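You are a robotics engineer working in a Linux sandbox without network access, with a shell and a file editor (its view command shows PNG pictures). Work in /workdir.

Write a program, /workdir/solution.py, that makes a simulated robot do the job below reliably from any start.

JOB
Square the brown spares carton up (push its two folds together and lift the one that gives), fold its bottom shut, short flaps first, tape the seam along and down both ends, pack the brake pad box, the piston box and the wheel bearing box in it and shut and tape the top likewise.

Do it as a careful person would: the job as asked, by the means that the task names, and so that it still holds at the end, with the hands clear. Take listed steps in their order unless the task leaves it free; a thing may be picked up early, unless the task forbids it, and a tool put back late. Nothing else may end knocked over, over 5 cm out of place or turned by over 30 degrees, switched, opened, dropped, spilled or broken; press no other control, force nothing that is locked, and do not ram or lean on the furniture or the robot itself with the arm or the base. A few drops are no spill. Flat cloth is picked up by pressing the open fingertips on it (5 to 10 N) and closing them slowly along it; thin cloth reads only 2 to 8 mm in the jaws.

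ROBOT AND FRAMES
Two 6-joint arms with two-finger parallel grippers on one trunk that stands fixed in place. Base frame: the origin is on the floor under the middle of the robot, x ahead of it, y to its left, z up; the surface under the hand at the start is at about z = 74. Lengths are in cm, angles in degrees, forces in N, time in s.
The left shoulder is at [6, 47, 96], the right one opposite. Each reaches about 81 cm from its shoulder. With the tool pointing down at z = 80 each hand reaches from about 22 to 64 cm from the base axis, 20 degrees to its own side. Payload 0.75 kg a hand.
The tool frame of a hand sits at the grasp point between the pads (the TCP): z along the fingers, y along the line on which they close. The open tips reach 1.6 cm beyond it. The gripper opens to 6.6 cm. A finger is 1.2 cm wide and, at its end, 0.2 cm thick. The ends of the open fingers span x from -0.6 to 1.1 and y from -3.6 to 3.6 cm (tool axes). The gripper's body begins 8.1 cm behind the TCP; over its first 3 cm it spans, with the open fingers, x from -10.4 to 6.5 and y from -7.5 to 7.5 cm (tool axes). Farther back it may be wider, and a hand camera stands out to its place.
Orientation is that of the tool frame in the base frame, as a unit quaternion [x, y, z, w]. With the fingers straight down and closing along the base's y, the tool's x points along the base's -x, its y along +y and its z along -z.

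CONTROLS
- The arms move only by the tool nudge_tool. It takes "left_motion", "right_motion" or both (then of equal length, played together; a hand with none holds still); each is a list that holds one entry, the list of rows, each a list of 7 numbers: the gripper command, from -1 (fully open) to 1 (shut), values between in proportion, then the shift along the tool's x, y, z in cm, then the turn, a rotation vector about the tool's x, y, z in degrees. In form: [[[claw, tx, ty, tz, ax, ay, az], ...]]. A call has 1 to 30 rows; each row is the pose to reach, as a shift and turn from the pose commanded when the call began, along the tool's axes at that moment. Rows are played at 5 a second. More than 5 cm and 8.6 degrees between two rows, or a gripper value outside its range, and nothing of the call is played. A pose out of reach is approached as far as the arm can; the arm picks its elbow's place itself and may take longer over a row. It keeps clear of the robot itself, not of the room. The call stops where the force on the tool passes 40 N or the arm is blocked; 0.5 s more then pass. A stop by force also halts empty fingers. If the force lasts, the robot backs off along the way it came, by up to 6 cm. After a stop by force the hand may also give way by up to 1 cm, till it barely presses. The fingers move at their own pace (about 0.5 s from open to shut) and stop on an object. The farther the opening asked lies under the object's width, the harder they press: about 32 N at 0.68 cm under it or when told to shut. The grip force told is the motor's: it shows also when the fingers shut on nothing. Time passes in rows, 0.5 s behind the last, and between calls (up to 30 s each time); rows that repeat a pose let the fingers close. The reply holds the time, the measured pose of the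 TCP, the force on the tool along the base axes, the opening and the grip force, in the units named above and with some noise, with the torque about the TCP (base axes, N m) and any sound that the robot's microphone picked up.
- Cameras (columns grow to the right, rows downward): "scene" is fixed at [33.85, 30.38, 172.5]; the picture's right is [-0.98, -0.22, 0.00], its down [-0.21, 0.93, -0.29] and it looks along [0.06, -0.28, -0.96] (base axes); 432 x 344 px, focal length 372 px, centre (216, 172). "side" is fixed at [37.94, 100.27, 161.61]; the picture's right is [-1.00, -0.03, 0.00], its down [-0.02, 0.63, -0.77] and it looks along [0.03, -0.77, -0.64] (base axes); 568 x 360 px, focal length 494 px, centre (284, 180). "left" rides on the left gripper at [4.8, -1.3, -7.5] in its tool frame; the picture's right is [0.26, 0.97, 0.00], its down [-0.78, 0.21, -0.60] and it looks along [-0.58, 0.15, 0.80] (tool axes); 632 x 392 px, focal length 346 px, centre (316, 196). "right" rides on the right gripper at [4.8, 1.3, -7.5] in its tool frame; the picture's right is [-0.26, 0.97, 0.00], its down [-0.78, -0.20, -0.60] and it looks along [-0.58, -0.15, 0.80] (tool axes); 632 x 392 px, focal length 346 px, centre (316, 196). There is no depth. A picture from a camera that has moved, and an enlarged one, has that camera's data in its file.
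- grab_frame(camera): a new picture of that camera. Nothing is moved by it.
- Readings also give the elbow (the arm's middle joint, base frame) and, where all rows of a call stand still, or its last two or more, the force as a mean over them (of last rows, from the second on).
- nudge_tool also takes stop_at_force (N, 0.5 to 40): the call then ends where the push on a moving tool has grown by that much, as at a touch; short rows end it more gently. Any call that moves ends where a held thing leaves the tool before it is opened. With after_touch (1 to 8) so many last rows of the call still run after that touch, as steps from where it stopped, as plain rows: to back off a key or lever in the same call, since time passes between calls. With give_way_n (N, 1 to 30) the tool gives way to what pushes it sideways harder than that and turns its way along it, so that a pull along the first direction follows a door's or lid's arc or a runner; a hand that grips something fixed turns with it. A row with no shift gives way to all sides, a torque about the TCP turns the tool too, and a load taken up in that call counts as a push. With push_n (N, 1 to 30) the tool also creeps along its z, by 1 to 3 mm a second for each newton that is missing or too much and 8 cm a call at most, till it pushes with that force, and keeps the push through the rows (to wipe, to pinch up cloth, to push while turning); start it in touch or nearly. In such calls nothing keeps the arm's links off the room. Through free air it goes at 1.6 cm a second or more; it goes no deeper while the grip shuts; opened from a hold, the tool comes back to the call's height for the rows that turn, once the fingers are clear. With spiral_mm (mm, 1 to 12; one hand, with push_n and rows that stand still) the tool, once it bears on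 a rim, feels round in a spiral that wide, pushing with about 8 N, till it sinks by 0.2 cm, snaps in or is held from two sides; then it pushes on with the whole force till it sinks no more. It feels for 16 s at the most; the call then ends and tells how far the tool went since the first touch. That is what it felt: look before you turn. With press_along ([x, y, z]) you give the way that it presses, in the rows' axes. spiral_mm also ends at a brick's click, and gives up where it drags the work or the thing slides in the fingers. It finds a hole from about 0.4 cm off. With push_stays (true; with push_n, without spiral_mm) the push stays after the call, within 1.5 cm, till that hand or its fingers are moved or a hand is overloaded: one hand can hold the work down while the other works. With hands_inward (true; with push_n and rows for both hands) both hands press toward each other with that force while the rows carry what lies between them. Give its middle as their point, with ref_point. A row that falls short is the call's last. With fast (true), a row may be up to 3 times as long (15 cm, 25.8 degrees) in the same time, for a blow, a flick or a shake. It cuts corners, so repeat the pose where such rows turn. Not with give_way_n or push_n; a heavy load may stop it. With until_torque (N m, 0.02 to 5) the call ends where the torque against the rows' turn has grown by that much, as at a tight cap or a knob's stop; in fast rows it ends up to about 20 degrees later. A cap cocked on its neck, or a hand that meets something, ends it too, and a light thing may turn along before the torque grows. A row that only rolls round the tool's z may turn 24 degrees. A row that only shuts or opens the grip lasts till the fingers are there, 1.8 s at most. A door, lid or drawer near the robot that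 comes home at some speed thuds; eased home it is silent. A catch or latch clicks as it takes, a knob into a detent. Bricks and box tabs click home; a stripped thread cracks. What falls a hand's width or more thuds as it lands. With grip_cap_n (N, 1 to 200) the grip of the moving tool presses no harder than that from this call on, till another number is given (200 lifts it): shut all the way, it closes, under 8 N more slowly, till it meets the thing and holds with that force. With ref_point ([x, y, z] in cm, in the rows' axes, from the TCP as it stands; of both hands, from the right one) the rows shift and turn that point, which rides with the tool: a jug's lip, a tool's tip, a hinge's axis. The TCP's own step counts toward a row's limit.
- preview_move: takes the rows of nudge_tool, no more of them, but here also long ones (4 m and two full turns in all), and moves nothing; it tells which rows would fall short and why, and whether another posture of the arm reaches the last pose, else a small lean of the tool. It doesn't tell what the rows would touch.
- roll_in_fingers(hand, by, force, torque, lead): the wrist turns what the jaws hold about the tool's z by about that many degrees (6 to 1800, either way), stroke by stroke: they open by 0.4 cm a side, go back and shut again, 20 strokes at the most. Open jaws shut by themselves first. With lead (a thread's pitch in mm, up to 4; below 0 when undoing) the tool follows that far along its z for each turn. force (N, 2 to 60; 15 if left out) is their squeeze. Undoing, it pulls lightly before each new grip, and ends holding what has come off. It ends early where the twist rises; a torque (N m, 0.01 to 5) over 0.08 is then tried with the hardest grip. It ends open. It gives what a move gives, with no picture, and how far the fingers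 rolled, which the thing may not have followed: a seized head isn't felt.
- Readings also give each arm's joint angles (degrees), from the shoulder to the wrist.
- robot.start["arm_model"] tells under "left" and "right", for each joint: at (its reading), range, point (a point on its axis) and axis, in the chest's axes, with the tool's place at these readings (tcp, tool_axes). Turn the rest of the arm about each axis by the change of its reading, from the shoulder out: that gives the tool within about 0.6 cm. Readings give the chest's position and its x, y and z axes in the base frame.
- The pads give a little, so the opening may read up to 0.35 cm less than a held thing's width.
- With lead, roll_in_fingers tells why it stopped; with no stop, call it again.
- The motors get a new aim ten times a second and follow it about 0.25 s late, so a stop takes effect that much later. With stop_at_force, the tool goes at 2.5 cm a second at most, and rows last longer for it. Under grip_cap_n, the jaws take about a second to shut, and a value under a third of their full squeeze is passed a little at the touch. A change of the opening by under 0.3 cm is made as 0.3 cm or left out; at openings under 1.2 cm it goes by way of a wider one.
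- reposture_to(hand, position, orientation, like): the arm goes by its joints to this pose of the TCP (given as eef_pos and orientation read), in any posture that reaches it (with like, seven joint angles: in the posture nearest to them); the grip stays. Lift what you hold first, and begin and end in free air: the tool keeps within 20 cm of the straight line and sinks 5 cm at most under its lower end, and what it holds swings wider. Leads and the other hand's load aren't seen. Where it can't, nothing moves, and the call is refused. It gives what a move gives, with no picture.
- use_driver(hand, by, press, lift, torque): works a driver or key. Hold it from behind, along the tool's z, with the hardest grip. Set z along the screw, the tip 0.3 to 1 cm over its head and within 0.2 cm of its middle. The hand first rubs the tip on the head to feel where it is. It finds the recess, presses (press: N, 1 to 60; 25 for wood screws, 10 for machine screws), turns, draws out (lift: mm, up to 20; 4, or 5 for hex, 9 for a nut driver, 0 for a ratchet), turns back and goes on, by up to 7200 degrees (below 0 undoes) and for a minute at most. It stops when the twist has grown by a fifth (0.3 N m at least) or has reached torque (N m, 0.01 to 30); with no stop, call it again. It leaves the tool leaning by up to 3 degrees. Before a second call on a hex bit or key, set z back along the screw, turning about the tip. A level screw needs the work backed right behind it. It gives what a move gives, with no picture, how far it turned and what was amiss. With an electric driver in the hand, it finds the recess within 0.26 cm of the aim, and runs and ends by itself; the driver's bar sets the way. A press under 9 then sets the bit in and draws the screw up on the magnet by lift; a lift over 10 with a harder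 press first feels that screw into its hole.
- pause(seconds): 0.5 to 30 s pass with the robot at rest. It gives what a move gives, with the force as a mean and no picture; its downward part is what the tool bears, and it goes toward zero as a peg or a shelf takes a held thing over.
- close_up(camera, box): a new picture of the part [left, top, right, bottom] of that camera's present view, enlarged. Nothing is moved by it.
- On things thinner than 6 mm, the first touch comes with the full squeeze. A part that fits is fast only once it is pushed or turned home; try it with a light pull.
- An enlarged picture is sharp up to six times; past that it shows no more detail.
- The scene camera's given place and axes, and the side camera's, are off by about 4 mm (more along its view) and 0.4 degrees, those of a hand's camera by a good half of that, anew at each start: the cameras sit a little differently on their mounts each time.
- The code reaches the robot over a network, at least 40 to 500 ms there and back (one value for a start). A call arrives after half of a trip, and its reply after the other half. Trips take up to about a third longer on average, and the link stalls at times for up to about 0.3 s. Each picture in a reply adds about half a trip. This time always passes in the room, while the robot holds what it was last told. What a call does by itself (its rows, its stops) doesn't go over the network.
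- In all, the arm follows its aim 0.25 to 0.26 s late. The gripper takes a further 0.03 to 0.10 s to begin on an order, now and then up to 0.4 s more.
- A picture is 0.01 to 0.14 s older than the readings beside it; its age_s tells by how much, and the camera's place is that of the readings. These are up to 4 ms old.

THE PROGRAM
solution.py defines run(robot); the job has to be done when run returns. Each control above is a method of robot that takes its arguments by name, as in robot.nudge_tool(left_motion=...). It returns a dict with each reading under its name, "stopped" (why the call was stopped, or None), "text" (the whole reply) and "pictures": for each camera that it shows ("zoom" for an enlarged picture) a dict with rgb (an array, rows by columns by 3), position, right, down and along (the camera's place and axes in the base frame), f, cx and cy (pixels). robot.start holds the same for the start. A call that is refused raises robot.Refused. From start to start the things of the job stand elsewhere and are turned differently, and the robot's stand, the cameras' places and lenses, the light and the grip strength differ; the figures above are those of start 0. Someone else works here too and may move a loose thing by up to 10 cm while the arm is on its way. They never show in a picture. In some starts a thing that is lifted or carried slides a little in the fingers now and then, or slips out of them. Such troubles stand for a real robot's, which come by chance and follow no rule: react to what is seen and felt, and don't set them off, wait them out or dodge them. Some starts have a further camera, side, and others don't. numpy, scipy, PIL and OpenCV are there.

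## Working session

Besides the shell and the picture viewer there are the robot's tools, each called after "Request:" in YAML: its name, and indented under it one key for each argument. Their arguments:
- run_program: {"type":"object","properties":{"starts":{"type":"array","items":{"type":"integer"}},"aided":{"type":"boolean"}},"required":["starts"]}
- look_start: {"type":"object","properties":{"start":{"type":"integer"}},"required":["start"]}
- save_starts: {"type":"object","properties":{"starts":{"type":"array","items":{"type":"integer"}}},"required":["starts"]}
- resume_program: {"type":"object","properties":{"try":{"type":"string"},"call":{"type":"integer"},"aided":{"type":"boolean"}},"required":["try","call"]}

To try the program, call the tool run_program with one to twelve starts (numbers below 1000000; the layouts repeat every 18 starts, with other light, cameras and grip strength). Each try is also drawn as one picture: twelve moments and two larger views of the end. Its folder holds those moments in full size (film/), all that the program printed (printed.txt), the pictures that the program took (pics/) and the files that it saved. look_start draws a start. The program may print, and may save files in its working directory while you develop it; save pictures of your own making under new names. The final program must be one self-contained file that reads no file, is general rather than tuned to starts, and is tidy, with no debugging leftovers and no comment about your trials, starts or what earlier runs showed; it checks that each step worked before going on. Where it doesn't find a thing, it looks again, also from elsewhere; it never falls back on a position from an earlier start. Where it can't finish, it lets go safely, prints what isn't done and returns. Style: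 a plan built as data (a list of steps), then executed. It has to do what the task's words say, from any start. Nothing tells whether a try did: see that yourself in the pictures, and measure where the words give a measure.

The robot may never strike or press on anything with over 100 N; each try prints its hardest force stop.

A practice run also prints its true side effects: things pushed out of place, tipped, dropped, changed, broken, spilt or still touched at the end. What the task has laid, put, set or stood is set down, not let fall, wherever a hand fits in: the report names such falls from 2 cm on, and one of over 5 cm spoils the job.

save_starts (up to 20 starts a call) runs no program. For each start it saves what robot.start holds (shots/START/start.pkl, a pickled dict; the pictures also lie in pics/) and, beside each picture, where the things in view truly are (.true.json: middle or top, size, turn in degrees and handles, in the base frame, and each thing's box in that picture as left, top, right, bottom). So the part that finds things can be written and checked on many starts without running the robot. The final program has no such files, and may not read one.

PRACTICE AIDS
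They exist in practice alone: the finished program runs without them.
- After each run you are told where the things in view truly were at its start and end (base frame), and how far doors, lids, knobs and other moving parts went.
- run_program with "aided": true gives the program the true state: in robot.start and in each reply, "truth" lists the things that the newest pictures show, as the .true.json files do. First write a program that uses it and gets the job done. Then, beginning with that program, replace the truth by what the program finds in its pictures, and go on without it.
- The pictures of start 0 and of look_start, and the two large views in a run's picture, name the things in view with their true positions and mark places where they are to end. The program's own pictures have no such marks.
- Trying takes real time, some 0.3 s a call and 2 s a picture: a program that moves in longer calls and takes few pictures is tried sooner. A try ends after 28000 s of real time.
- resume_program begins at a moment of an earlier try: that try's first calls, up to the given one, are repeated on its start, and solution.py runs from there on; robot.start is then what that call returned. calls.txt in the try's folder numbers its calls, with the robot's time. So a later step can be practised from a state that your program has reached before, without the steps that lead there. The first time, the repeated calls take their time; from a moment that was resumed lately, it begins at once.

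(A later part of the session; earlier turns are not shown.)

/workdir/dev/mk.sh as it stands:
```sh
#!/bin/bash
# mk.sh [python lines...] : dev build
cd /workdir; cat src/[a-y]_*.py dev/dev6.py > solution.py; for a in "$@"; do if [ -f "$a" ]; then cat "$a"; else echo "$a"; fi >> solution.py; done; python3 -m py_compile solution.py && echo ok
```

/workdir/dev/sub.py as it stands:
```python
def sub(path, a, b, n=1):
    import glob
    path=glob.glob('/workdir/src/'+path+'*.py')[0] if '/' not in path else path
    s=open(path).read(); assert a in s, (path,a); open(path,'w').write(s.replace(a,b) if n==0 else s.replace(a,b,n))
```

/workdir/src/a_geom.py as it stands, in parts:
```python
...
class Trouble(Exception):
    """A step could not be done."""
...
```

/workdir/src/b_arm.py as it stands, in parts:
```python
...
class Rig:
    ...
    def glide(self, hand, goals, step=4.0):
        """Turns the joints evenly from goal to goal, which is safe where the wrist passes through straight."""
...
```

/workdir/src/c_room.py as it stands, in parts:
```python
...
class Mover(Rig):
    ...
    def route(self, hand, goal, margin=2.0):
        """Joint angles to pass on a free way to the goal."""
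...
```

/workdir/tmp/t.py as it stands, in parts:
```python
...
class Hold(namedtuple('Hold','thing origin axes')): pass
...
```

```bash
cd /workdir; cat > tmp/e.py <<'E'
import sys; sys.path.insert(0,'/workdir/dev')
from sub import sub
sub('a_','''def vec(''','''class FellShort(Trouble):
    """An arm could not follow a move all the way."""


def vec(''')
sub('b_','''                raise Trouble(f"a move ended early: {reply['stopped'] or 'out of reach'}")''','''                raise Trouble(reply['stopped']) if reply['stopped'] else FellShort('a move was out of reach')''')
sub('c_','''            self.glide(hand, self.route(hand, goal), 3.0 if arm.hold else 5.0)
''','''            with suppress(FellShort):
                self.glide(hand, self.route(hand, goal), 3.0 if arm.hold else 5.0)
''')
sub('c_','''            if np.abs(arm.joints - goal).max() < 8:
                return
''','''                if np.abs(arm.joints - goal).max() < 8:
                    return
''')
E
python3 tmp/e.py; sed -n '/def travel/,/raise/p' src/c_room.py
dev/mk.sh "TRIES=3"
```

```text
    def travel(self, hand, goal, claw=None):
        """Takes an arm through free air to the given joint angles."""
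        arm = self.arms[hand]
        arm.claw = arm.claw if claw is None else claw
        for _ in range(3):
            with suppress(FellShort):
                self.glide(hand, self.route(hand, goal), 3.0 if arm.hold else 5.0)
                if np.abs(arm.joints - goal).max() < 8:
                    return
            self.resync(arm)
        raise Trouble(f'the {hand} arm did not reach its posture')
ok
```

Request:
run_program:
  starts: [19,20,24,33,25,28,29,30,31,35,36,38]
  aided: true

```text
start 19: the program ran to its end; ended at 1512 s after 625 calls; force stops 0; side effects: none; picture: runs/119_start19/film.png
truly, at the start (base frame, cm): brown spares carton middle [44.7, -5.0, 74.2], turned -83.0 degrees; brake pad box middle [33.9, 24.3, 75.5], turned 130.0 degrees; brown spares carton inside top [40.3, -5.5, 81.8], turned -83.0 degrees; piston box middle [46.4, 15.0, 76.6], turned -125.0 degrees; wheel bearing box middle [60.1, 16.8, 75.4], turned -154.0 degrees; brown spares carton back bottom flap middle [37.8, -20.9, 75.1], turned to 0.0 degrees (shut 90.0, open 0.0); brown spares carton front bottom flap middle [35.9, -6.1, 74.2], turned to 0.0 degrees (shut 90.0, open 0.0); brown spares carton left bottom flap middle [35.9, -3.0, 74.8], turned to 0.0 degrees (shut 90.0, open 0.0); brown spares carton right bottom flap middle [38.5, -23.9, 74.4], turned to -0.0 degrees (shut 90.0, open 0.0); brown spares carton back wall middle [46.6, -19.8, 75.1], turned to 178.0 degrees (shut 90.0, open 0.0); brown spares carton left wall middle [44.3, -2.0, 74.8], turned to 2.0 degrees (shut 90.0, open 0.0); brown spares carton right wall middle [47.0, -22.8, 74.4], turned to 2.0 degrees (shut 90.0, open 0.0); brown spares carton back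 top flap middle [55.4, -18.7, 75.1], turned to 0.0 degrees (shut 90.0, open 0.0); brown spares carton left top flap middle [52.8, -0.9, 74.8], turned to 0.0 degrees (shut 90.0, open 0.0); brown spares carton front top flap middle [53.5, -3.8, 74.2], turned to 0.0 degrees (shut 90.0, open 0.0); brown spares carton right top flap middle [55.4, -21.8, 74.4], turned to -0.0 degrees (shut 90.0, open 0.0)
truly, at the end (base frame, cm): brown spares carton middle [46.9, -17.3, 79.2], turned -100.0 degrees; brake pad box middle [41.6, -12.4, 76.2], turned 26.0 degrees; brown spares carton inside top [39.3, -15.9, 74.8], turned -100.0 degrees; piston box middle [40.2, -21.1, 77.3], turned 126.0 degrees; wheel bearing box middle [41.5, -12.4, 79.1], turned -155.0 degrees; brown spares carton right top flap middle [38.0, -22.7, 83.9], turned to 90.0 degrees (shut 90.0, open 0.0); brown spares carton back top flap middle [35.5, -15.2, 84.3], turned to 90.1 degrees (shut 90.0, open 0.0); brown spares carton right wall middle [37.4, -26.4, 79.2], turned to 89.6 degrees (shut 90.0, open 0.0); brown spares carton front top flap middle [43.1, -16.6, 84.3], turned to 90.3 degrees (shut 90.0, open 0.0); brown spares carton back wall middle [31.7, -14.6, 79.2], turned to 90.4 degrees (shut 90.0, open 0.0); brown spares carton left top flap middle [40.6, -9.2, 83.9], turned to 90.0 degrees (shut 90.0, open 0.0); brown spares carton back bottom flap middle [35.5, -15.2, 74.2], turned to 90.0 degrees (shut 90.0, open 0.0); brown spares carton front bottom flap middle [43.1, -16.6, 74.2], turned to 90.0 degrees (shut 90.0, open 0.0); brown spares carton left wall middle [41.2, -5.4, 79.2], turned to 89.6 degrees (shut 90.0, open 0.0); brown spares carton left bottom flap middle [40.6, -9.2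, 74.5], turned to 89.7 degrees (shut 90.0, open 0.0); red tape gun middle [52.6, -46.1, 76.9], turned 0.0 degrees
truly, parts that move: brown spares carton back bottom flap turns from 90 (shut) to 0 (open) degrees: 0 at the start, 0 to 90.4 on the way, 90 at the end; brown spares carton front bottom flap turns from 90 (shut) to 0 (open) degrees: 0 at the start, 0 to 90.3 on the way, 90 at the end; brown spares carton left bottom flap turns from 90 (shut) to 0 (open) degrees: 0 at the start, 0 to 113.7 on the way, 89.7 at the end; brown spares carton right bottom flap turns from 90 (shut) to 0 (open) degrees: -0 at the start, -0 to 109.9 on the way, 89.7 at the end; brown spares carton back wall turns from 90 (shut) to 0 (open) degrees: 178 at the start, 45 to 178 on the way, 90.4 at the end; brown spares carton left wall turns from 90 (shut) to 0 (open) degrees: 2 at the start, 2 to 135 on the way, 89.6 at the end; brown spares carton right wall turns from 90 (shut) to 0 (open) degrees: 2 at the start, 2 to 135 on the way, 89.6 at the end; brown spares carton back top flap turns from 90 (shut) to 0 (open) degrees: 0 at the start, -0.8 to 90.3 on the way, 90.1 at the end
reached step 13 of 13

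start 20: the program ran to its end; ended at 1431 s after 616 calls; force stops 0; side effects: none; picture: runs/119_start20/film.png
truly, at the start (base frame, cm): brake pad box middle [51.9, 9.3, 75.5], turned -140.0 degrees; brown spares carton inside top [28.6, -6.9, 81.8], turned -85.0 degrees; piston box middle [36.2, 22.0, 76.6], turned -92.0 degrees; wheel bearing box middle [57.3, 26.5, 75.4], turned -11.0 degrees; brown spares carton back wall middle [34.4, -21.5, 75.1], turned to 178.0 degrees (shut 90.0, open 0.0); brown spares carton back top flap middle [43.3, -20.7, 75.1], turned to 0.0 degrees (shut 90.0, open 0.0); brown spares carton right wall middle [34.7, -24.5, 74.4], turned to 2.0 degrees (shut 90.0, open 0.0); brown spares carton right top flap middle [43.1, -23.7, 74.4], turned to -0.0 degrees (shut 90.0, open 0.0); brown spares carton front top flap middle [41.9, -5.8, 74.2], turned to 0.0 degrees (shut 90.0, open 0.0); brown spares carton left wall middle [32.8, -3.6, 74.8], turned to 2.0 degrees (shut 90.0, open 0.0); brown spares carton left top flap middle [41.3, -2.8, 74.8], turned to 0.0 degrees (shut 90.0, open 0.0); brown spares carton back bottom flap middle [25.6, -22.3, 75.1], turned to 0.0 degrees (shut 90.0, open 0.0); brown spares carton right bottom flap middle [26.2, -25.2, 74.4], turned to -0.0 degrees (shut 90.0, open 0.0); brown spares carton front bottom flap middle [24.2, -7.3, 74.2], turned to 0.0 degrees (shut 90.0, open 0.0); brown spares carton left bottom flap middle [24.4, -4.3, 74.8], turned to 0.0 degrees (shut 90.0, open 0.0); red tape gun middle [44.4, -48.5, 76.9], turned 0.0 degrees
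truly, at the end (base frame, cm): brown spares carton middle [46.1, -17.6, 79.2], turned -101.0 degrees; brake pad box middle [40.7, -12.6, 76.2], turned -154.0 degrees; brown spares carton inside top [38.6, -16.1, 74.8], turned -101.0 degrees; piston box middle [39.7, -21.4, 77.3], turned 126.0 degrees; wheel bearing box middle [40.8, -12.5, 79.1], turned 26.0 degrees; brown spares carton right top flap middle [37.3, -22.9, 83.9], turned to 90.0 degrees (shut 90.0, open 0.0); brown spares carton back top flap middle [34.8, -15.4, 84.3], turned to 90.2 degrees (shut 90.0, open 0.0); brown spares carton right wall middle [36.5, -26.6, 79.2], turned to 89.9 degrees (shut 90.0, open 0.0); brown spares carton front top flap middle [42.4, -16.8, 84.3], turned to 90.3 degrees (shut 90.0, open 0.0); brown spares carton back wall middle [31.0, -14.7, 79.2], turned to 90.1 degrees (shut 90.0, open 0.0); brown spares carton left top flap middle [39.9, -9.4, 83.9], turned to 90.0 degrees (shut 90.0, open 0.0); brown spares carton right bottom flap middle [37.3, -22.9, 74.5], turned to 89.7 degrees (shut 90.0, open 0.0); brown spares carton back bottom flap middle [34.8, -15.4, 74.2], turned to 90.0 degrees (shut 90.0, open 0.0); brown spares carton front bottom flap middle [42.4, -16.8, 74.2], turned to 90.0 degrees (shut 90.0, open 0.0); brown spares carton left wall middle [40.6, -5.6, 79.2], turned to 89.9 degrees (shut 90.0, open 0.0); brown spares carton left bottom flap middle [39.9, -9.4, 74.5], turned to 89.7 degrees (shut 90.0, open 0.0)
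truly, parts that move: brown spares carton back wall turns from 90 (shut) to 0 (open) degrees: 178 at the start, 46.9 to 178 on the way, 90.1 at the end; brown spares carton back top flap turns from 90 (shut) to 0 (open) degrees: 0 at the start, -1.6 to 90.3 on the way, 90.2 at the end; brown spares carton right wall turns from 90 (shut) to 0 (open) degrees: 2 at the start, 2 to 133.1 on the way, 89.9 at the end; brown spares carton right top flap turns from 90 (shut) to 0 (open) degrees: -0 at the start, -0 to 113.3 on the way, 90 at the end; brown spares carton front top flap turns from 90 (shut) to 0 (open) degrees: 0 at the start, -2.8 to 90.3 on the way, 90.3 at the end; brown spares carton left wall turns from 90 (shut) to 0 (open) degrees: 2 at the start, 2 to 133.1 on the way, 89.9 at the end; brown spares carton left top flap turns from 90 (shut) to 0 (open) degrees: 0 at the start, 0 to 113.7 on the way, 90 at the end; brown spares carton back bottom flap turns from 90 (shut) to 0 (open) degrees: 0 at the start, 0 to 90.4 on the way, 90 at the end
reached step 13 of 13

start 24: the program ran to its end; ended at 1491 s after 767 calls; force stops 0; side effects: spares carton front top is still touched; spares carton back top is still touched; spare bearings was dropped, not set down; wheel bearing box was let fall 14 cm into its place; picture: runs/119_start24/film.png
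truly, at the start (base frame, cm): brown spares carton middle [38.6, -24.8, 74.2], turned -87.0 degrees; brake pad box middle [33.4, 3.3, 75.5], turned 171.0 degrees; brown spares carton inside top [34.1, -25.0, 81.8], turned -87.0 degrees; piston box middle [45.3, 0.6, 76.6], turned -82.0 degrees; wheel bearing box middle [54.9, -2.2, 75.4], turned -18.0 degrees; brown spares carton back wall middle [39.3, -39.8, 75.1], turned to 178.0 degrees (shut 90.0, open 0.0); brown spares carton right wall middle [39.4, -42.8, 74.4], turned to 2.0 degrees (shut 90.0, open 0.0); brown spares carton back bottom flap middle [30.4, -40.2, 75.1], turned to 0.0 degrees (shut 90.0, open 0.0); brown spares carton right bottom flap middle [30.9, -43.2, 74.4], turned to -0.0 degrees (shut 90.0, open 0.0); brown spares carton back top flap middle [48.1, -39.3, 75.1], turned to 0.0 degrees (shut 90.0, open 0.0); brown spares carton left bottom flap middle [29.9, -22.2, 74.8], turned to 0.0 degrees (shut 90.0, open 0.0); brown spares carton right top flap middle [47.9, -42.4, 74.4], turned to -0.0 degrees (shut 90.0, open 0.0); brown spares carton left wall middle [38.4, -21.8, 74.8], turned to 2.0 degrees (shut 90.0, open 0.0); brown spares carton front bottom flap middle [29.7, -25.2, 74.2], turned to 0.0 degrees (shut 90.0, open 0.0); brown spares carton left top flap middle [46.9, -21.4, 74.8], turned to 0.0 degrees (shut 90.0, open 0.0); brown spares carton front top flap middle [47.4, -24.4, 74.2], turned to 0.0 degrees (shut 90.0, open 0.0)
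truly, at the end (base frame, cm): brown spares carton middle [46.7, -16.8, 79.2], turned -101.0 degrees; brake pad box middle [41.5, -11.9, 76.2], turned -154.0 degrees; brown spares carton inside top [39.2, -15.3, 74.8], turned -101.0 degrees; piston box middle [40.4, -20.8, 77.3], turned -57.0 degrees; wheel bearing box middle [41.4, -12.9, 79.1], turned 24.0 degrees; brown spares carton back top flap middle [34.9, -14.6, 86.1], turned to 61.2 degrees (shut 90.0, open 0.0); brown spares carton front top flap middle [43.4, -16.2, 86.0], turned to 63.7 degrees (shut 90.0, open 0.0); brown spares carton right top flap middle [37.8, -22.1, 84.1], turned to 87.9 degrees (shut 90.0, open 0.0); brown spares carton left top flap middle [40.5, -8.6, 84.0], turned to 88.1 degrees (shut 90.0, open 0.0); brown spares carton back wall middle [31.6, -13.9, 79.2], turned to 90.3 degrees (shut 90.0, open 0.0); red tape gun middle [52.2, -63.5, 76.9], turned -1.0 degrees; brown spares carton right wall middle [37.1, -25.9, 79.2], turned to 89.7 degrees (shut 90.0, open 0.0); brown spares carton left wall middle [41.2, -4.9, 79.2], turned to 89.7 degrees (shut 90.0, open 0.0); brown spares carton back bottom flap middle [35.4, -14.7, 74.2], turned to 90.0 degrees (shut 90.0, open 0.0); brown spares carton front bottom flap middle [43.0, -16.1, 74.2], turned to 90.0 degrees (shut 90.0, open 0.0); brown spares carton right bottom flap middle [37.8, -22.1, 74.5], turned to 89.7 degrees (shut 90.0, open 0.0)
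truly, parts that move: brown spares carton back wall turns from 90 (shut) to 0 (open) degrees: 178 at the start, 45.5 to 178 on the way, 90.3 at the end; brown spares carton right wall turns from 90 (shut) to 0 (open) degrees: 2 at the start, 2 to 134.5 on the way, 89.7 at the end; brown spares carton back bottom flap turns from 90 (shut) to 0 (open) degrees: 0 at the start, 0 to 90.4 on the way, 90 at the end; brown spares carton right bottom flap turns from 90 (shut) to 0 (open) degrees: -0 at the start, -0 to 115 on the way, 89.7 at the end; brown spares carton back top flap turns from 90 (shut) to 0 (open) degrees: 0 at the start, -1.5 to 90.3 on the way, 61.2 at the end; brown spares carton left bottom flap turns from 90 (shut) to 0 (open) degrees: 0 at the start, 0 to 108.8 on the way, 89.7 at the end; brown spares carton right top flap turns from 90 (shut) to 0 (open) degrees: -0 at the start, -0 to 106.3 on the way, 87.9 at the end; brown spares carton left wall turns from 90 (shut) to 0 (open) degrees: 2 at the start, 2 to 134.5 on the way, 89.7 at the end
reached step 11 of 13

start 33: the program ran to its end; ended at 1488 s after 621 calls; force stops 0; side effects: none; picture: runs/119_start33/film.png
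truly, at the start (base frame, cm): brown spares carton middle [32.6, -14.1, 74.2], turned -94.0 degrees; brake pad box middle [41.7, 5.9, 75.5], turned 36.0 degrees; brown spares carton inside top [28.1, -13.8, 81.8], turned -94.0 degrees; piston box middle [31.5, 15.6, 76.6], turned 107.0 degrees; wheel bearing box middle [55.3, 13.9, 75.4], turned 169.0 degrees; brown spares carton left top flap middle [41.2, -11.7, 74.8], turned to 0.0 degrees (shut 90.0, open 0.0); brown spares carton front top flap middle [41.4, -14.7, 74.2], turned to 0.0 degrees (shut 90.0, open 0.0); brown spares carton left wall middle [32.8, -11.1, 74.8], turned to 2.0 degrees (shut 90.0, open 0.0); brown spares carton back top flap middle [40.4, -29.7, 75.1], turned to 0.0 degrees (shut 90.0, open 0.0); brown spares carton back wall middle [31.5, -29.1, 75.1], turned to 178.0 degrees (shut 90.0, open 0.0); brown spares carton left bottom flap middle [24.3, -10.6, 74.8], turned to 0.0 degrees (shut 90.0, open 0.0); brown spares carton front bottom flap middle [23.7, -13.5, 74.2], turned to 0.0 degrees (shut 90.0, open 0.0); brown spares carton back bottom flap middle [22.7, -28.5, 75.1], turned to 0.0 degrees (shut 90.0, open 0.0); leaflet middle [69.8, -18.4, 87.3], turned -78.0 degrees; red tape gun middle [44.4, -53.5, 76.9], turned 0.0 degrees
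truly, at the end (base frame, cm): brown spares carton middle [47.2, -17.9, 79.2], turned -102.0 degrees; brake pad box middle [41.5, -13.0, 76.2], turned 24.0 degrees; brown spares carton inside top [39.7, -16.3, 74.8], turned -102.0 degrees; piston box middle [40.8, -21.8, 77.3], turned -55.0 degrees; wheel bearing box middle [41.9, -13.4, 79.1], turned -155.0 degrees; brown spares carton right top flap middle [38.3, -23.1, 83.9], turned to 90.0 degrees (shut 90.0, open 0.0); brown spares carton back top flap middle [35.9, -15.6, 84.3], turned to 90.2 degrees (shut 90.0, open 0.0); brown spares carton right wall middle [37.6, -26.8, 79.2], turned to 89.8 degrees (shut 90.0, open 0.0); brown spares carton front top flap middle [43.5, -17.1, 84.3], turned to 90.3 degrees (shut 90.0, open 0.0); brown spares carton back wall middle [32.2, -14.8, 79.2], turned to 90.2 degrees (shut 90.0, open 0.0); brown spares carton left top flap middle [41.1, -9.6, 83.9], turned to 90.0 degrees (shut 90.0, open 0.0); brown spares carton back bottom flap middle [35.9, -15.6, 74.2], turned to 90.0 degrees (shut 90.0, open 0.0); brown spares carton front bottom flap middle [43.5, -17.1, 74.2], turned to 90.0 degrees (shut 90.0, open 0.0); brown spares carton left wall middle [41.8, -5.9, 79.2], turned to 89.8 degrees (shut 90.0, open 0.0); brown spares carton left bottom flap middle [41.1, -9.6, 74.5], turned to 89.7 degrees (shut 90.0, open 0.0); red tape gun middle [46.4, -53.7, 76.9], turned 0.0 degrees
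truly, parts that move: brown spares carton left top flap turns from 90 (shut) to 0 (open) degrees: 0 at the start, 0 to 111.6 on the way, 90 at the end; brown spares carton front top flap turns from 90 (shut) to 0 (open) degrees: 0 at the start, -2.4 to 90.4 on the way, 90.3 at the end; brown spares carton left wall turns from 90 (shut) to 0 (open) degrees: 2 at the start, 2 to 135 on the way, 89.8 at the end; brown spares carton back top flap turns from 90 (shut) to 0 (open) degrees: 0 at the start, -0.8 to 90.3 on the way, 90.2 at the end; brown spares carton back wall turns from 90 (shut) to 0 (open) degrees: 178 at the start, 45 to 178 on the way, 90.2 at the end; brown spares carton left bottom flap turns from 90 (shut) to 0 (open) degrees: 0 at the start, 0 to 113.8 on the way, 89.7 at the end; brown spares carton front bottom flap turns from 90 (shut) to 0 (open) degrees: 0 at the start, 0 to 90.3 on the way, 90 at the end; brown spares carton back bottom flap turns from 90 (shut) to 0 (open) degrees: 0 at the start, 0 to 90.4 on the way, 90 at the end
reached step 13 of 13

start 25: the program ran to its end; ended at 1304 s after 546 calls; force stops 0; side effects: none; picture: runs/119_start25/film.png
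truly, at the start (base frame, cm): brake pad box middle [37.7, 9.3, 75.5], turned 137.0 degrees; brown spares carton inside top [43.4, -9.1, 81.8], turned -103.0 degrees; piston box middle [56.2, 9.6, 76.6], turned -161.0 degrees; wheel bearing box middle [59.7, 22.7, 75.4], turned -140.0 degrees; brown spares carton front bottom flap middle [39.1, -8.1, 74.2], turned to 0.0 degrees (shut 90.0, open 0.0); brown spares carton left bottom flap middle [40.2, -5.3, 74.8], turned to 0.0 degrees (shut 90.0, open 0.0); brown spares carton back bottom flap middle [35.7, -22.7, 75.1], turned to 0.0 degrees (shut 90.0, open 0.0); brown spares carton left wall middle [48.4, -7.2, 74.8], turned to 2.0 degrees (shut 90.0, open 0.0); brown spares carton back wall middle [44.4, -24.7, 75.1], turned to 178.0 degrees (shut 90.0, open 0.0); brown spares carton left top flap middle [56.7, -9.1, 74.8], turned to 0.0 degrees (shut 90.0, open 0.0); brown spares carton front top flap middle [56.4, -12.2, 74.2], turned to 0.0 degrees (shut 90.0, open 0.0); brown spares carton back top flap middle [53.0, -26.8, 75.1], turned to 0.0 degrees (shut 90.0, open 0.0)
truly, at the end (base frame, cm): brown spares carton middle [47.1, -17.1, 79.2], turned -100.0 degrees; brake pad box middle [41.2, -12.3, 76.2], turned -153.0 degrees; brown spares carton inside top [39.5, -15.7, 74.8], turned -100.0 degrees; piston box middle [40.8, -20.8, 77.3], turned 127.0 degrees; wheel bearing box middle [41.4, -12.2, 79.1], turned -155.0 degrees; brown spares carton right top flap middle [38.2, -22.5, 83.9], turned to 90.0 degrees (shut 90.0, open 0.0); brown spares carton back top flap middle [35.7, -15.1, 84.3], turned to 90.3 degrees (shut 90.0, open 0.0); brown spares carton right wall middle [37.5, -26.3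, 79.2], turned to 89.7 degrees (shut 90.0, open 0.0); brown spares carton front top flap middle [43.3, -16.4, 84.3], turned to 90.3 degrees (shut 90.0, open 0.0); brown spares carton back wall middle [31.9, -14.4, 79.2], turned to 90.3 degrees (shut 90.0, open 0.0); brown spares carton left top flap middle [40.7, -9.0, 83.9], turned to 90.0 degrees (shut 90.0, open 0.0); brown spares carton back bottom flap middle [35.7, -15.1, 74.2], turned to 90.0 degrees (shut 90.0, open 0.0); brown spares carton front bottom flap middle [43.3, -16.4, 74.2], turned to 90.0 degrees (shut 90.0, open 0.0); brown spares carton left wall middle [41.4, -5.2, 79.2], turned to 89.7 degrees (shut 90.0, open 0.0); brown spares carton left bottom flap middle [40.7, -9.0, 74.5], turned to 89.7 degrees (shut 90.0, open 0.0); red tape gun middle [56.9, -48.9, 76.9], turned -1.0 degrees
truly, parts that move: brown spares carton front bottom flap turns from 90 (shut) to 0 (open) degrees: 0 at the start, 0 to 90.3 on the way, 90 at the end; brown spares carton left bottom flap turns from 90 (shut) to 0 (open) degrees: 0 at the start, 0 to 111.8 on the way, 89.7 at the end; brown spares carton back bottom flap turns from 90 (shut) to 0 (open) degrees: 0 at the start, 0 to 90.4 on the way, 90 at the end; brown spares carton left wall turns from 90 (shut) to 0 (open) degrees: 2 at the start, 2 to 134.3 on the way, 89.7 at the end; brown spares carton back wall turns from 90 (shut) to 0 (open) degrees: 178 at the start, 45.7 to 178 on the way, 90.3 at the end; brown spares carton left top flap turns from 90 (shut) to 0 (open) degrees: 0 at the start, 0 to 115.2 on the way, 90 at the end; brown spares carton front top flap turns from 90 (shut) to 0 (open) degrees: 0 at the start, -1.8 to 90.3 on the way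, 90.3 at the end; brown spares carton back top flap turns from 90 (shut) to 0 (open) degrees: 0 at the start, -0.9 to 90.3 on the way, 90.3 at the end
reached step 13 of 13

start 28: the program ran to its end; ended at 979 s after 455 calls; force stops 0; side effects: none; picture: runs/119_start28/film.png
truly, at the start (base frame, cm): brown spares carton middle [39.7, -25.9, 74.2], turned -86.0 degrees; brake pad box middle [46.7, 5.0, 75.5], turned 10.0 degrees; brown spares carton inside top [35.3, -26.2, 81.8], turned -86.0 degrees; piston box middle [33.7, -2.1, 76.6], turned -34.0 degrees; wheel bearing box middle [60.3, -7.5, 75.4], turned -89.0 degrees; brown spares carton back bottom flap middle [32.0, -41.5, 75.1], turned to 0.0 degrees (shut 90.0, open 0.0); brown spares carton right bottom flap middle [32.6, -44.5, 74.4], turned to -0.0 degrees (shut 90.0, open 0.0); brown spares carton back wall middle [40.9, -40.8, 75.1], turned to 178.0 degrees (shut 90.0, open 0.0); brown spares carton right wall middle [41.1, -43.9, 74.4], turned to 2.0 degrees (shut 90.0, open 0.0); brown spares carton front bottom flap middle [30.9, -26.6, 74.2], turned to 0.0 degrees (shut 90.0, open 0.0); brown spares carton left bottom flap middle [31.0, -23.5, 74.8], turned to 0.0 degrees (shut 90.0, open 0.0); brown spares carton left wall middle [39.5, -22.9, 74.8], turned to 2.0 degrees (shut 90.0, open 0.0); brown spares carton back top flap middle [49.7, -40.2, 75.1], turned to 0.0 degrees (shut 90.0, open 0.0); brown spares carton right top flap middle [49.6, -43.2, 74.4], turned to -0.0 degrees (shut 90.0, open 0.0); brown spares carton front top flap middle [48.6, -25.2, 74.2], turned to 0.0 degrees (shut 90.0, open 0.0); brown spares carton left top flap middle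 [48.0, -22.2, 74.8], turned to 0.0 degrees (shut 90.0, open 0.0)
truly, at the end (base frame, cm): brown spares carton middle [48.5, 0.2, 79.2], turned -91.0 degrees; brake pad box middle [42.2, 4.0, 76.2], turned 39.0 degrees; brown spares carton inside top [40.8, 0.4, 74.8], turned -91.0 degrees; piston box middle [42.7, -4.4, 77.3], turned -44.0 degrees; wheel bearing box middle [61.0, 0.9, 75.4], turned -123.0 degrees; brown spares carton right top flap middle [40.7, -10.2, 87.7], turned to 1.4 degrees (shut 90.0, open 0.0); brown spares carton front top flap middle [48.6, 0.2, 88.1], turned to -0.9 degrees (shut 90.0, open 0.0); brown spares carton left top flap middle [41.0, 11.1, 87.7], turned to 0.2 degrees (shut 90.0, open 0.0); brown spares carton right wall middle [40.6, -10.3, 79.3], turned to 90.2 degrees (shut 90.0, open 0.0); brown spares carton back top flap middle [33.2, 0.6, 88.2], turned to 1.3 degrees (shut 90.0, open 0.0); brown spares carton right bottom flap middle [40.7, -6.5, 74.6], turned to 89.9 degrees (shut 90.0, open 0.0); brown spares carton back wall middle [33.1, 0.6, 79.3], turned to 89.8 degrees (shut 90.0, open 0.0); brown spares carton front bottom flap middle [44.7, 0.3, 74.2], turned to 89.9 degrees (shut 90.0, open 0.0); brown spares carton left wall middle [41.0, 11.1, 79.3], turned to 90.2 degrees (shut 90.0, open 0.0); brown spares carton back bottom flap middle [36.9, 0.5, 74.2], turned to 90.3 degrees (shut 90.0, open 0.0); brown spares carton left bottom flap middle [40.9, 7.3, 74.6], turned to 89.9 degrees (shut 90.0, open 0.0)
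truly, parts that move: brown spares carton back bottom flap turns from 90 (shut) to 0 (open) degrees: 0 at the start, 0 to 90.4 on the way, 90.3 at the end; brown spares carton right bottom flap turns from 90 (shut) to 0 (open) degrees: -0 at the start, -0 to 108 on the way, 89.9 at the end; brown spares carton back wall turns from 90 (shut) to 0 (open) degrees: 178 at the start, 45 to 178 on the way, 89.8 at the end; brown spares carton right wall turns from 90 (shut) to 0 (open) degrees: 2 at the start, 2 to 135 on the way, 90.2 at the end; brown spares carton front bottom flap turns from 90 (shut) to 0 (open) degrees: 0 at the start, 0 to 90.3 on the way, 89.9 at the end; brown spares carton left bottom flap turns from 90 (shut) to 0 (open) degrees: 0 at the start, 0 to 112 on the way, 89.9 at the end; brown spares carton left wall turns from 90 (shut) to 0 (open) degrees: 2 at the start, 2 to 135 on the way, 90.2 at the end; brown spares carton back top flap turns from 90 (shut) to 0 (open) degrees: 0 at the start, -1.8 to 3 on the way, 1.3 at the end
reached step 9 of 13

start 29: the program ran to its end; ended at 1401 s after 594 calls; force stops 0; side effects: none; picture: runs/119_start29/film.png
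truly, at the start (base frame, cm): brown spares carton middle [45.0, -16.1, 74.2], turned -74.0 degrees; brake pad box middle [32.7, 8.4, 75.5], turned 34.0 degrees; brown spares carton inside top [40.7, -17.3, 81.8], turned -74.0 degrees; piston box middle [50.1, 12.2, 76.6], turned -77.0 degrees; wheel bearing box middle [42.1, 27.0, 75.4], turned -138.0 degrees; brown spares carton left bottom flap middle [36.0, -15.6, 74.8], turned to 0.0 degrees (shut 90.0, open 0.0); brown spares carton front bottom flap middle [36.5, -18.6, 74.2], turned to 0.0 degrees (shut 90.0, open 0.0); brown spares carton left wall middle [44.2, -13.2, 74.8], turned to 2.0 degrees (shut 90.0, open 0.0); brown spares carton back bottom flap middle [40.7, -33.0, 75.1], turned to 0.0 degrees (shut 90.0, open 0.0); brown spares carton left top flap middle [52.3, -10.8, 74.8], turned to 0.0 degrees (shut 90.0, open 0.0); brown spares carton back wall middle [49.2, -30.5, 75.1], turned to 178.0 degrees (shut 90.0, open 0.0); brown spares carton right bottom flap middle [41.9, -35.7, 74.4], turned to -0.0 degrees (shut 90.0, open 0.0); brown spares carton front top flap middle [53.6, -13.6, 74.2], turned to 0.0 degrees (shut 90.0, open 0.0); brown spares carton right wall middle [50.0, -33.4, 74.4], turned to 2.0 degrees (shut 90.0, open 0.0); brown spares carton back top flap middle [57.7, -28.0, 75.1], turned to 0.0 degrees (shut 90.0, open 0.0); brown spares carton right top flap middle [58.2, -31.0, 74.4], turned to -0.0 degrees (shut 90.0, open 0.0)
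truly, at the end (base frame, cm): brown spares carton middle [47.3, -17.1, 79.2], turned -100.0 degrees; brake pad box middle [41.9, -12.1, 76.2], turned 27.0 degrees; brown spares carton inside top [39.7, -15.8, 74.8], turned -100.0 degrees; piston box middle [41.3, -20.8, 77.3], turned -53.0 degrees; wheel bearing box middle [42.2, -12.0, 79.1], turned -154.0 degrees; brown spares carton right top flap middle [38.5, -22.5, 83.9], turned to 90.0 degrees (shut 90.0, open 0.0); brown spares carton back top flap middle [35.9, -15.1, 84.3], turned to 89.9 degrees (shut 90.0, open 0.0); brown spares carton right wall middle [37.9, -26.3, 79.2], turned to 89.7 degrees (shut 90.0, open 0.0); brown spares carton front top flap middle [43.5, -16.4, 84.3], turned to 90.3 degrees (shut 90.0, open 0.0); brown spares carton back wall middle [32.2, -14.5, 79.2], turned to 90.3 degrees (shut 90.0, open 0.0); brown spares carton left top flap middle [40.9, -9.0, 83.9], turned to 90.0 degrees (shut 90.0, open 0.0); brown spares carton back bottom flap middle [35.9, -15.1, 74.2], turned to 90.0 degrees (shut 90.0, open 0.0); brown spares carton front bottom flap middle [43.5, -16.4, 74.2], turned to 90.0 degrees (shut 90.0, open 0.0); brown spares carton left wall middle [41.6, -5.3, 79.2], turned to 89.7 degrees (shut 90.0, open 0.0); brown spares carton left bottom flap middle [40.9, -9.0, 74.5], turned to 89.7 degrees (shut 90.0, open 0.0); red tape gun middle [46.7, -53.7, 76.9], turned 0.0 degrees
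truly, parts that move: brown spares carton left bottom flap turns from 90 (shut) to 0 (open) degrees: 0 at the start, 0 to 115.4 on the way, 89.7 at the end; brown spares carton front bottom flap turns from 90 (shut) to 0 (open) degrees: 0 at the start, 0 to 90.3 on the way, 90 at the end; brown spares carton left wall turns from 90 (shut) to 0 (open) degrees: 2 at the start, 2 to 135 on the way, 89.7 at the end; brown spares carton back bottom flap turns from 90 (shut) to 0 (open) degrees: 0 at the start, 0 to 90.4 on the way, 90 at the end; brown spares carton left top flap turns from 90 (shut) to 0 (open) degrees: 0 at the start, 0 to 112.9 on the way, 90 at the end; brown spares carton back wall turns from 90 (shut) to 0 (open) degrees: 178 at the start, 45 to 178 on the way, 90.3 at the end; brown spares carton right bottom flap turns from 90 (shut) to 0 (open) degrees: -0 at the start, -0 to 114.5 on the way, 89.7 at the end; brown spares carton front top flap turns from 90 (shut) to 0 (open) degrees: 0 at the start, -0.5 to 90.4 on the way, 90.3 at the end
reached step 13 of 13

start 30: the program ran to its end; ended at 1382 s after 578 calls; force stops 0; side effects: none; picture: runs/119_start30/film.png
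truly, at the start (base frame, cm): brown spares carton middle [50.0, -2.5, 74.2], turned -90.0 degrees; brake pad box middle [41.1, 13.9, 75.5], turned -152.0 degrees; brown spares carton inside top [45.5, -2.5, 81.8], turned -90.0 degrees; piston box middle [36.6, 26.0, 76.6], turned -82.0 degrees; wheel bearing box middle [64.2, 28.1, 75.4], turned 21.0 degrees; brown spares carton front bottom flap middle [41.1, -2.5, 74.2], turned to 0.0 degrees (shut 90.0, open 0.0); brown spares carton left bottom flap middle [41.5, 0.5, 74.8], turned to 0.0 degrees (shut 90.0, open 0.0); brown spares carton back bottom flap middle [41.1, -17.5, 75.1], turned to 0.0 degrees (shut 90.0, open 0.0); brown spares carton right bottom flap middle [41.5, -20.5, 74.4], turned to -0.0 degrees (shut 90.0, open 0.0); brown spares carton left wall middle [50.0, 0.5, 74.8], turned to 2.0 degrees (shut 90.0, open 0.0); brown spares carton back wall middle [50.0, -17.5, 75.1], turned to 178.0 degrees (shut 90.0, open 0.0); brown spares carton right wall middle [50.0, -20.5, 74.4], turned to 2.0 degrees (shut 90.0, open 0.0); brown spares carton left top flap middle [58.5, 0.5, 74.8], turned to 0.0 degrees (shut 90.0, open 0.0); brown spares carton front top flap middle [58.9, -2.5, 74.2], turned to 0.0 degrees (shut 90.0, open 0.0); brown spares carton back top flap middle [58.9, -17.5, 75.1], turned to 0.0 degrees (shut 90.0, open 0.0); brown spares carton right top flap middle [58.5, -20.5, 74.4], turned to -0.0 degrees (shut 90.0, open 0.0)
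truly, at the end (base frame, cm): brown spares carton middle [46.9, -17.7, 79.2], turned -101.0 degrees; brake pad box middle [41.7, -12.5, 76.2], turned -154.0 degrees; brown spares carton inside top [39.3, -16.1, 74.8], turned -101.0 degrees; piston box middle [40.5, -21.2, 77.3], turned 126.0 degrees; wheel bearing box middle [41.6, -12.8, 79.1], turned 24.0 degrees; brown spares carton right top flap middle [37.9, -22.9, 83.9], turned to 90.0 degrees (shut 90.0, open 0.0); brown spares carton back top flap middle [35.5, -15.4, 84.3], turned to 90.3 degrees (shut 90.0, open 0.0); brown spares carton right wall middle [37.2, -26.6, 79.2], turned to 89.6 degrees (shut 90.0, open 0.0); brown spares carton front top flap middle [43.1, -16.9, 84.3], turned to 90.3 degrees (shut 90.0, open 0.0); brown spares carton back wall middle [31.8, -14.7, 79.2], turned to 90.4 degrees (shut 90.0, open 0.0); brown spares carton left top flap middle [40.7, -9.4, 83.9], turned to 90.0 degrees (shut 90.0, open 0.0); brown spares carton back bottom flap middle [35.5, -15.4, 74.2], turned to 90.0 degrees (shut 90.0, open 0.0); brown spares carton front bottom flap middle [43.1, -16.9, 74.2], turned to 90.0 degrees (shut 90.0, open 0.0); brown spares carton left wall middle [41.4, -5.7, 79.2], turned to 89.6 degrees (shut 90.0, open 0.0); brown spares carton left bottom flap middle [40.7, -9.4, 74.5], turned to 89.7 degrees (shut 90.0, open 0.0); red tape gun middle [56.0, -43.3, 76.9], turned 0.0 degrees
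truly, parts that move: brown spares carton front bottom flap turns from 90 (shut) to 0 (open) degrees: 0 at the start, 0 to 90.3 on the way, 90 at the end; brown spares carton left bottom flap turns from 90 (shut) to 0 (open) degrees: 0 at the start, 0 to 114.6 on the way, 89.7 at the end; brown spares carton back bottom flap turns from 90 (shut) to 0 (open) degrees: 0 at the start, 0 to 90.3 on the way, 90 at the end; brown spares carton right bottom flap turns from 90 (shut) to 0 (open) degrees: -0 at the start, -0 to 112.3 on the way, 89.7 at the end; brown spares carton left wall turns from 90 (shut) to 0 (open) degrees: 2 at the start, 2 to 133.5 on the way, 89.6 at the end; brown spares carton back wall turns from 90 (shut) to 0 (open) degrees: 178 at the start, 46.5 to 178 on the way, 90.4 at the end; brown spares carton right wall turns from 90 (shut) to 0 (open) degrees: 2 at the start, 2 to 133.5 on the way, 89.6 at the end; brown spares carton left top flap turns from 90 (shut) to 0 (open) degrees: 0 at the start, 0 to 113.1 on the way, 90 at the end
reached step 13 of 13

start 31: the program ran to its end; ended at 1629 s after 713 calls; force stops 0; side effects: none; picture: runs/119_start31/film.png
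truly, at the start (base frame, cm): brown spares carton middle [48.9, -18.9, 74.2], turned -81.0 degrees; brake pad box middle [38.0, 0.7, 75.5], turned 109.0 degrees; brown spares carton inside top [44.5, -19.6, 81.8], turned -81.0 degrees; piston box middle [40.1, 17.9, 76.6], turned -13.0 degrees; wheel bearing box middle [50.5, 0.7, 75.4], turned 126.0 degrees; brown spares carton back bottom flap middle [42.5, -35.1, 75.1], turned to 0.0 degrees (shut 90.0, open 0.0); brown spares carton right bottom flap middle [43.3, -38.0, 74.4], turned to -0.0 degrees (shut 90.0, open 0.0); brown spares carton front bottom flap middle [40.1, -20.3, 74.2], turned to 0.0 degrees (shut 90.0, open 0.0); brown spares carton back wall middle [51.2, -33.7, 75.1], turned to 178.0 degrees (shut 90.0, open 0.0); brown spares carton left bottom flap middle [40.0, -17.3, 74.8], turned to 0.0 degrees (shut 90.0, open 0.0); brown spares carton right wall middle [51.7, -36.7, 74.4], turned to 2.0 degrees (shut 90.0, open 0.0); brown spares carton left wall middle [48.4, -15.9, 74.8], turned to 2.0 degrees (shut 90.0, open 0.0); brown spares carton back top flap middle [60.0, -32.3, 75.1], turned to 0.0 degrees (shut 90.0, open 0.0); brown spares carton front top flap middle [57.6, -17.5, 74.2], turned to 0.0 degrees (shut 90.0, open 0.0); brown spares carton left top flap middle [56.8, -14.6, 74.8], turned to 0.0 degrees (shut 90.0, open 0.0); red tape gun middle [54.4, -58.5, 76.9], turned 0.0 degrees
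truly, at the end (base frame, cm): brown spares carton middle [47.7, -16.8, 79.2], turned -99.0 degrees; brake pad box middle [42.7, -11.8, 76.2], turned -153.0 degrees; brown spares carton inside top [40.2, -15.5, 74.8], turned -99.0 degrees; piston box middle [41.6, -20.3, 77.3], turned -52.0 degrees; wheel bearing box middle [42.6, -11.9, 79.1], turned -154.0 degrees; brown spares carton right top flap middle [39.0, -22.3, 83.9], turned to 90.0 degrees (shut 90.0, open 0.0); brown spares carton back top flap middle [36.3, -14.8, 84.3], turned to 90.2 degrees (shut 90.0, open 0.0); brown spares carton right wall middle [38.4, -26.0, 79.2], turned to 89.9 degrees (shut 90.0, open 0.0); brown spares carton front top flap middle [44.0, -16.1, 84.3], turned to 90.3 degrees (shut 90.0, open 0.0); brown spares carton back wall middle [32.6, -14.2, 79.2], turned to 90.1 degrees (shut 90.0, open 0.0); brown spares carton left top flap middle [41.3, -8.7, 83.9], turned to 90.0 degrees (shut 90.0, open 0.0); brown spares carton back bottom flap middle [36.3, -14.8, 74.2], turned to 90.0 degrees (shut 90.0, open 0.0); brown spares carton front bottom flap middle [44.0, -16.1, 74.2], turned to 90.0 degrees (shut 90.0, open 0.0); brown spares carton left wall middle [41.9, -4.9, 79.2], turned to 89.9 degrees (shut 90.0, open 0.0); brown spares carton left bottom flap middle [41.3, -8.7, 74.5], turned to 89.7 degrees (shut 90.0, open 0.0)
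truly, parts that move: brown spares carton back bottom flap turns from 90 (shut) to 0 (open) degrees: 0 at the start, 0 to 90.3 on the way, 90 at the end; brown spares carton right bottom flap turns from 90 (shut) to 0 (open) degrees: -0 at the start, -0 to 114.6 on the way, 89.7 at the end; brown spares carton front bottom flap turns from 90 (shut) to 0 (open) degrees: 0 at the start, 0 to 90.3 on the way, 90 at the end; brown spares carton back wall turns from 90 (shut) to 0 (open) degrees: 178 at the start, 45.4 to 178 on the way, 90.1 at the end; brown spares carton left bottom flap turns from 90 (shut) to 0 (open) degrees: 0 at the start, 0 to 115.1 on the way, 89.7 at the end; brown spares carton right wall turns from 90 (shut) to 0 (open) degrees: 2 at the start, 2 to 134.6 on the way, 89.9 at the end; brown spares carton left wall turns from 90 (shut) to 0 (open) degrees: 2 at the start, 2 to 134.6 on the way, 89.9 at the end; brown spares carton back top flap turns from 90 (shut) to 0 (open) degrees: 0 at the start, -0.5 to 90.3 on the way, 90.2 at the end
reached step 13 of 13

start 35: the program ran to its end; ended at 1573 s after 660 calls; force stops 0; side effects: none; picture: runs/119_start35/film.png
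truly, at the start (base frame, cm): brown spares carton middle [46.5, -11.1, 74.2], turned -84.0 degrees; brake pad box middle [30.4, 4.0, 75.5], turned 178.0 degrees; brown spares carton inside top [42.0, -11.5, 81.8], turned -84.0 degrees; piston box middle [33.1, 23.8, 76.6], turned -157.0 degrees; wheel bearing box middle [46.4, 8.3, 75.4], turned 114.0 degrees; brown spares carton front bottom flap middle [37.6, -11.9, 74.2], turned to 0.0 degrees (shut 90.0, open 0.0); brown spares carton left bottom flap middle [37.7, -8.9, 74.8], turned to 0.0 degrees (shut 90.0, open 0.0); brown spares carton back bottom flap middle [39.1, -26.9, 75.1], turned to 0.0 degrees (shut 90.0, open 0.0); brown spares carton left wall middle [46.2, -8.1, 74.8], turned to 2.0 degrees (shut 90.0, open 0.0); brown spares carton back wall middle [47.9, -26.0, 75.1], turned to 178.0 degrees (shut 90.0, open 0.0); brown spares carton right bottom flap middle [39.7, -29.8, 74.4], turned to -0.0 degrees (shut 90.0, open 0.0); brown spares carton left top flap middle [54.6, -7.3, 74.8], turned to 0.0 degrees (shut 90.0, open 0.0); brown spares carton front top flap middle [55.3, -10.2, 74.2], turned to 0.0 degrees (shut 90.0, open 0.0); brown spares carton back top flap middle [56.7, -25.2, 75.1], turned to 0.0 degrees (shut 90.0, open 0.0); leaflet middle [74.6, -7.0, 87.3], turned -100.0 degrees; red tape gun middle [44.4, -53.5, 76.9], turned 0.0 degrees
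truly, at the end (base frame, cm): brown spares carton middle [47.1, -17.6, 79.2], turned -101.0 degrees; brake pad box middle [41.6, -12.5, 76.2], turned -154.0 degrees; brown spares carton inside top [39.6, -16.1, 74.8], turned -101.0 degrees; piston box middle [40.9, -21.2, 77.3], turned 126.0 degrees; wheel bearing box middle [41.8, -12.7, 79.1], turned -155.0 degrees; brown spares carton right top flap middle [38.3, -22.9, 83.9], turned to 90.0 degrees (shut 90.0, open 0.0); brown spares carton back top flap middle [35.7, -15.5, 84.3], turned to 90.3 degrees (shut 90.0, open 0.0); brown spares carton right wall middle [37.5, -26.7, 79.2], turned to 89.8 degrees (shut 90.0, open 0.0); brown spares carton front top flap middle [43.3, -16.9, 84.3], turned to 90.3 degrees (shut 90.0, open 0.0); brown spares carton back wall middle [32.0, -14.7, 79.2], turned to 90.2 degrees (shut 90.0, open 0.0); brown spares carton left top flap middle [40.8, -9.4, 83.9], turned to 90.0 degrees (shut 90.0, open 0.0); brown spares carton back bottom flap middle [35.7, -15.5, 74.2], turned to 90.0 degrees (shut 90.0, open 0.0); brown spares carton front bottom flap middle [43.3, -16.9, 74.2], turned to 90.0 degrees (shut 90.0, open 0.0); brown spares carton left wall middle [41.5, -5.7, 79.2], turned to 89.8 degrees (shut 90.0, open 0.0); brown spares carton left bottom flap middle [40.8, -9.4, 74.5], turned to 89.7 degrees (shut 90.0, open 0.0); red tape gun middle [46.8, -53.3, 76.9], turned -1.0 degrees
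truly, parts that move: brown spares carton front bottom flap turns from 90 (shut) to 0 (open) degrees: 0 at the start, 0 to 90.3 on the way, 90 at the end; brown spares carton left bottom flap turns from 90 (shut) to 0 (open) degrees: 0 at the start, 0 to 113 on the way, 89.7 at the end; brown spares carton back bottom flap turns from 90 (shut) to 0 (open) degrees: 0 at the start, 0 to 90.3 on the way, 90 at the end; brown spares carton left wall turns from 90 (shut) to 0 (open) degrees: 2 at the start, 2 to 135 on the way, 89.8 at the end; brown spares carton back wall turns from 90 (shut) to 0 (open) degrees: 178 at the start, 45 to 178 on the way, 90.2 at the end; brown spares carton right bottom flap turns from 90 (shut) to 0 (open) degrees: -0 at the start, -0 to 104.5 on the way, 89.7 at the end; brown spares carton left top flap turns from 90 (shut) to 0 (open) degrees: 0 at the start, 0 to 112.1 on the way, 90 at the end; brown spares carton front top flap turns from 90 (shut) to 0 (open) degrees: 0 at the start, -1.9 to 90.3 on the way, 90.3 at the end
reached step 13 of 13

start 36: the program ran to its end; ended at 1226 s after 551 calls; force stops 0; side effects: none; picture: runs/119_start36/film.png
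truly, at the start (base frame, cm): brown spares carton middle [44.7, -6.8, 74.2], turned -95.0 degrees; brake pad box middle [35.7, 30.8, 75.5], turned -66.0 degrees; brown spares carton inside top [40.2, -6.5, 81.8], turned -95.0 degrees; piston box middle [56.8, 17.9, 76.6], turned -100.0 degrees; wheel bearing box middle [49.8, 30.1, 75.4], turned -20.0 degrees; brown spares carton left bottom flap middle [36.5, -3.1, 74.8], turned to 0.0 degrees (shut 90.0, open 0.0); brown spares carton front bottom flap middle [35.8, -6.1, 74.2], turned to 0.0 degrees (shut 90.0, open 0.0); brown spares carton back bottom flap middle [34.5, -21.0, 75.1], turned to 0.0 degrees (shut 90.0, open 0.0); brown spares carton left wall middle [44.9, -3.8, 74.8], turned to 2.0 degrees (shut 90.0, open 0.0); brown spares carton right bottom flap middle [34.6, -24.0, 74.4], turned to -0.0 degrees (shut 90.0, open 0.0); brown spares carton back wall middle [43.3, -21.8, 75.1], turned to 178.0 degrees (shut 90.0, open 0.0); brown spares carton left top flap middle [53.4, -4.6, 74.8], turned to 0.0 degrees (shut 90.0, open 0.0); brown spares carton right wall middle [43.1, -24.8, 74.4], turned to 2.0 degrees (shut 90.0, open 0.0); brown spares carton front top flap middle [53.5, -7.6, 74.2], turned to 0.0 degrees (shut 90.0, open 0.0); brown spares carton back top flap middle [52.2, -22.6, 75.1], turned to 0.0 degrees (shut 90.0, open 0.0)
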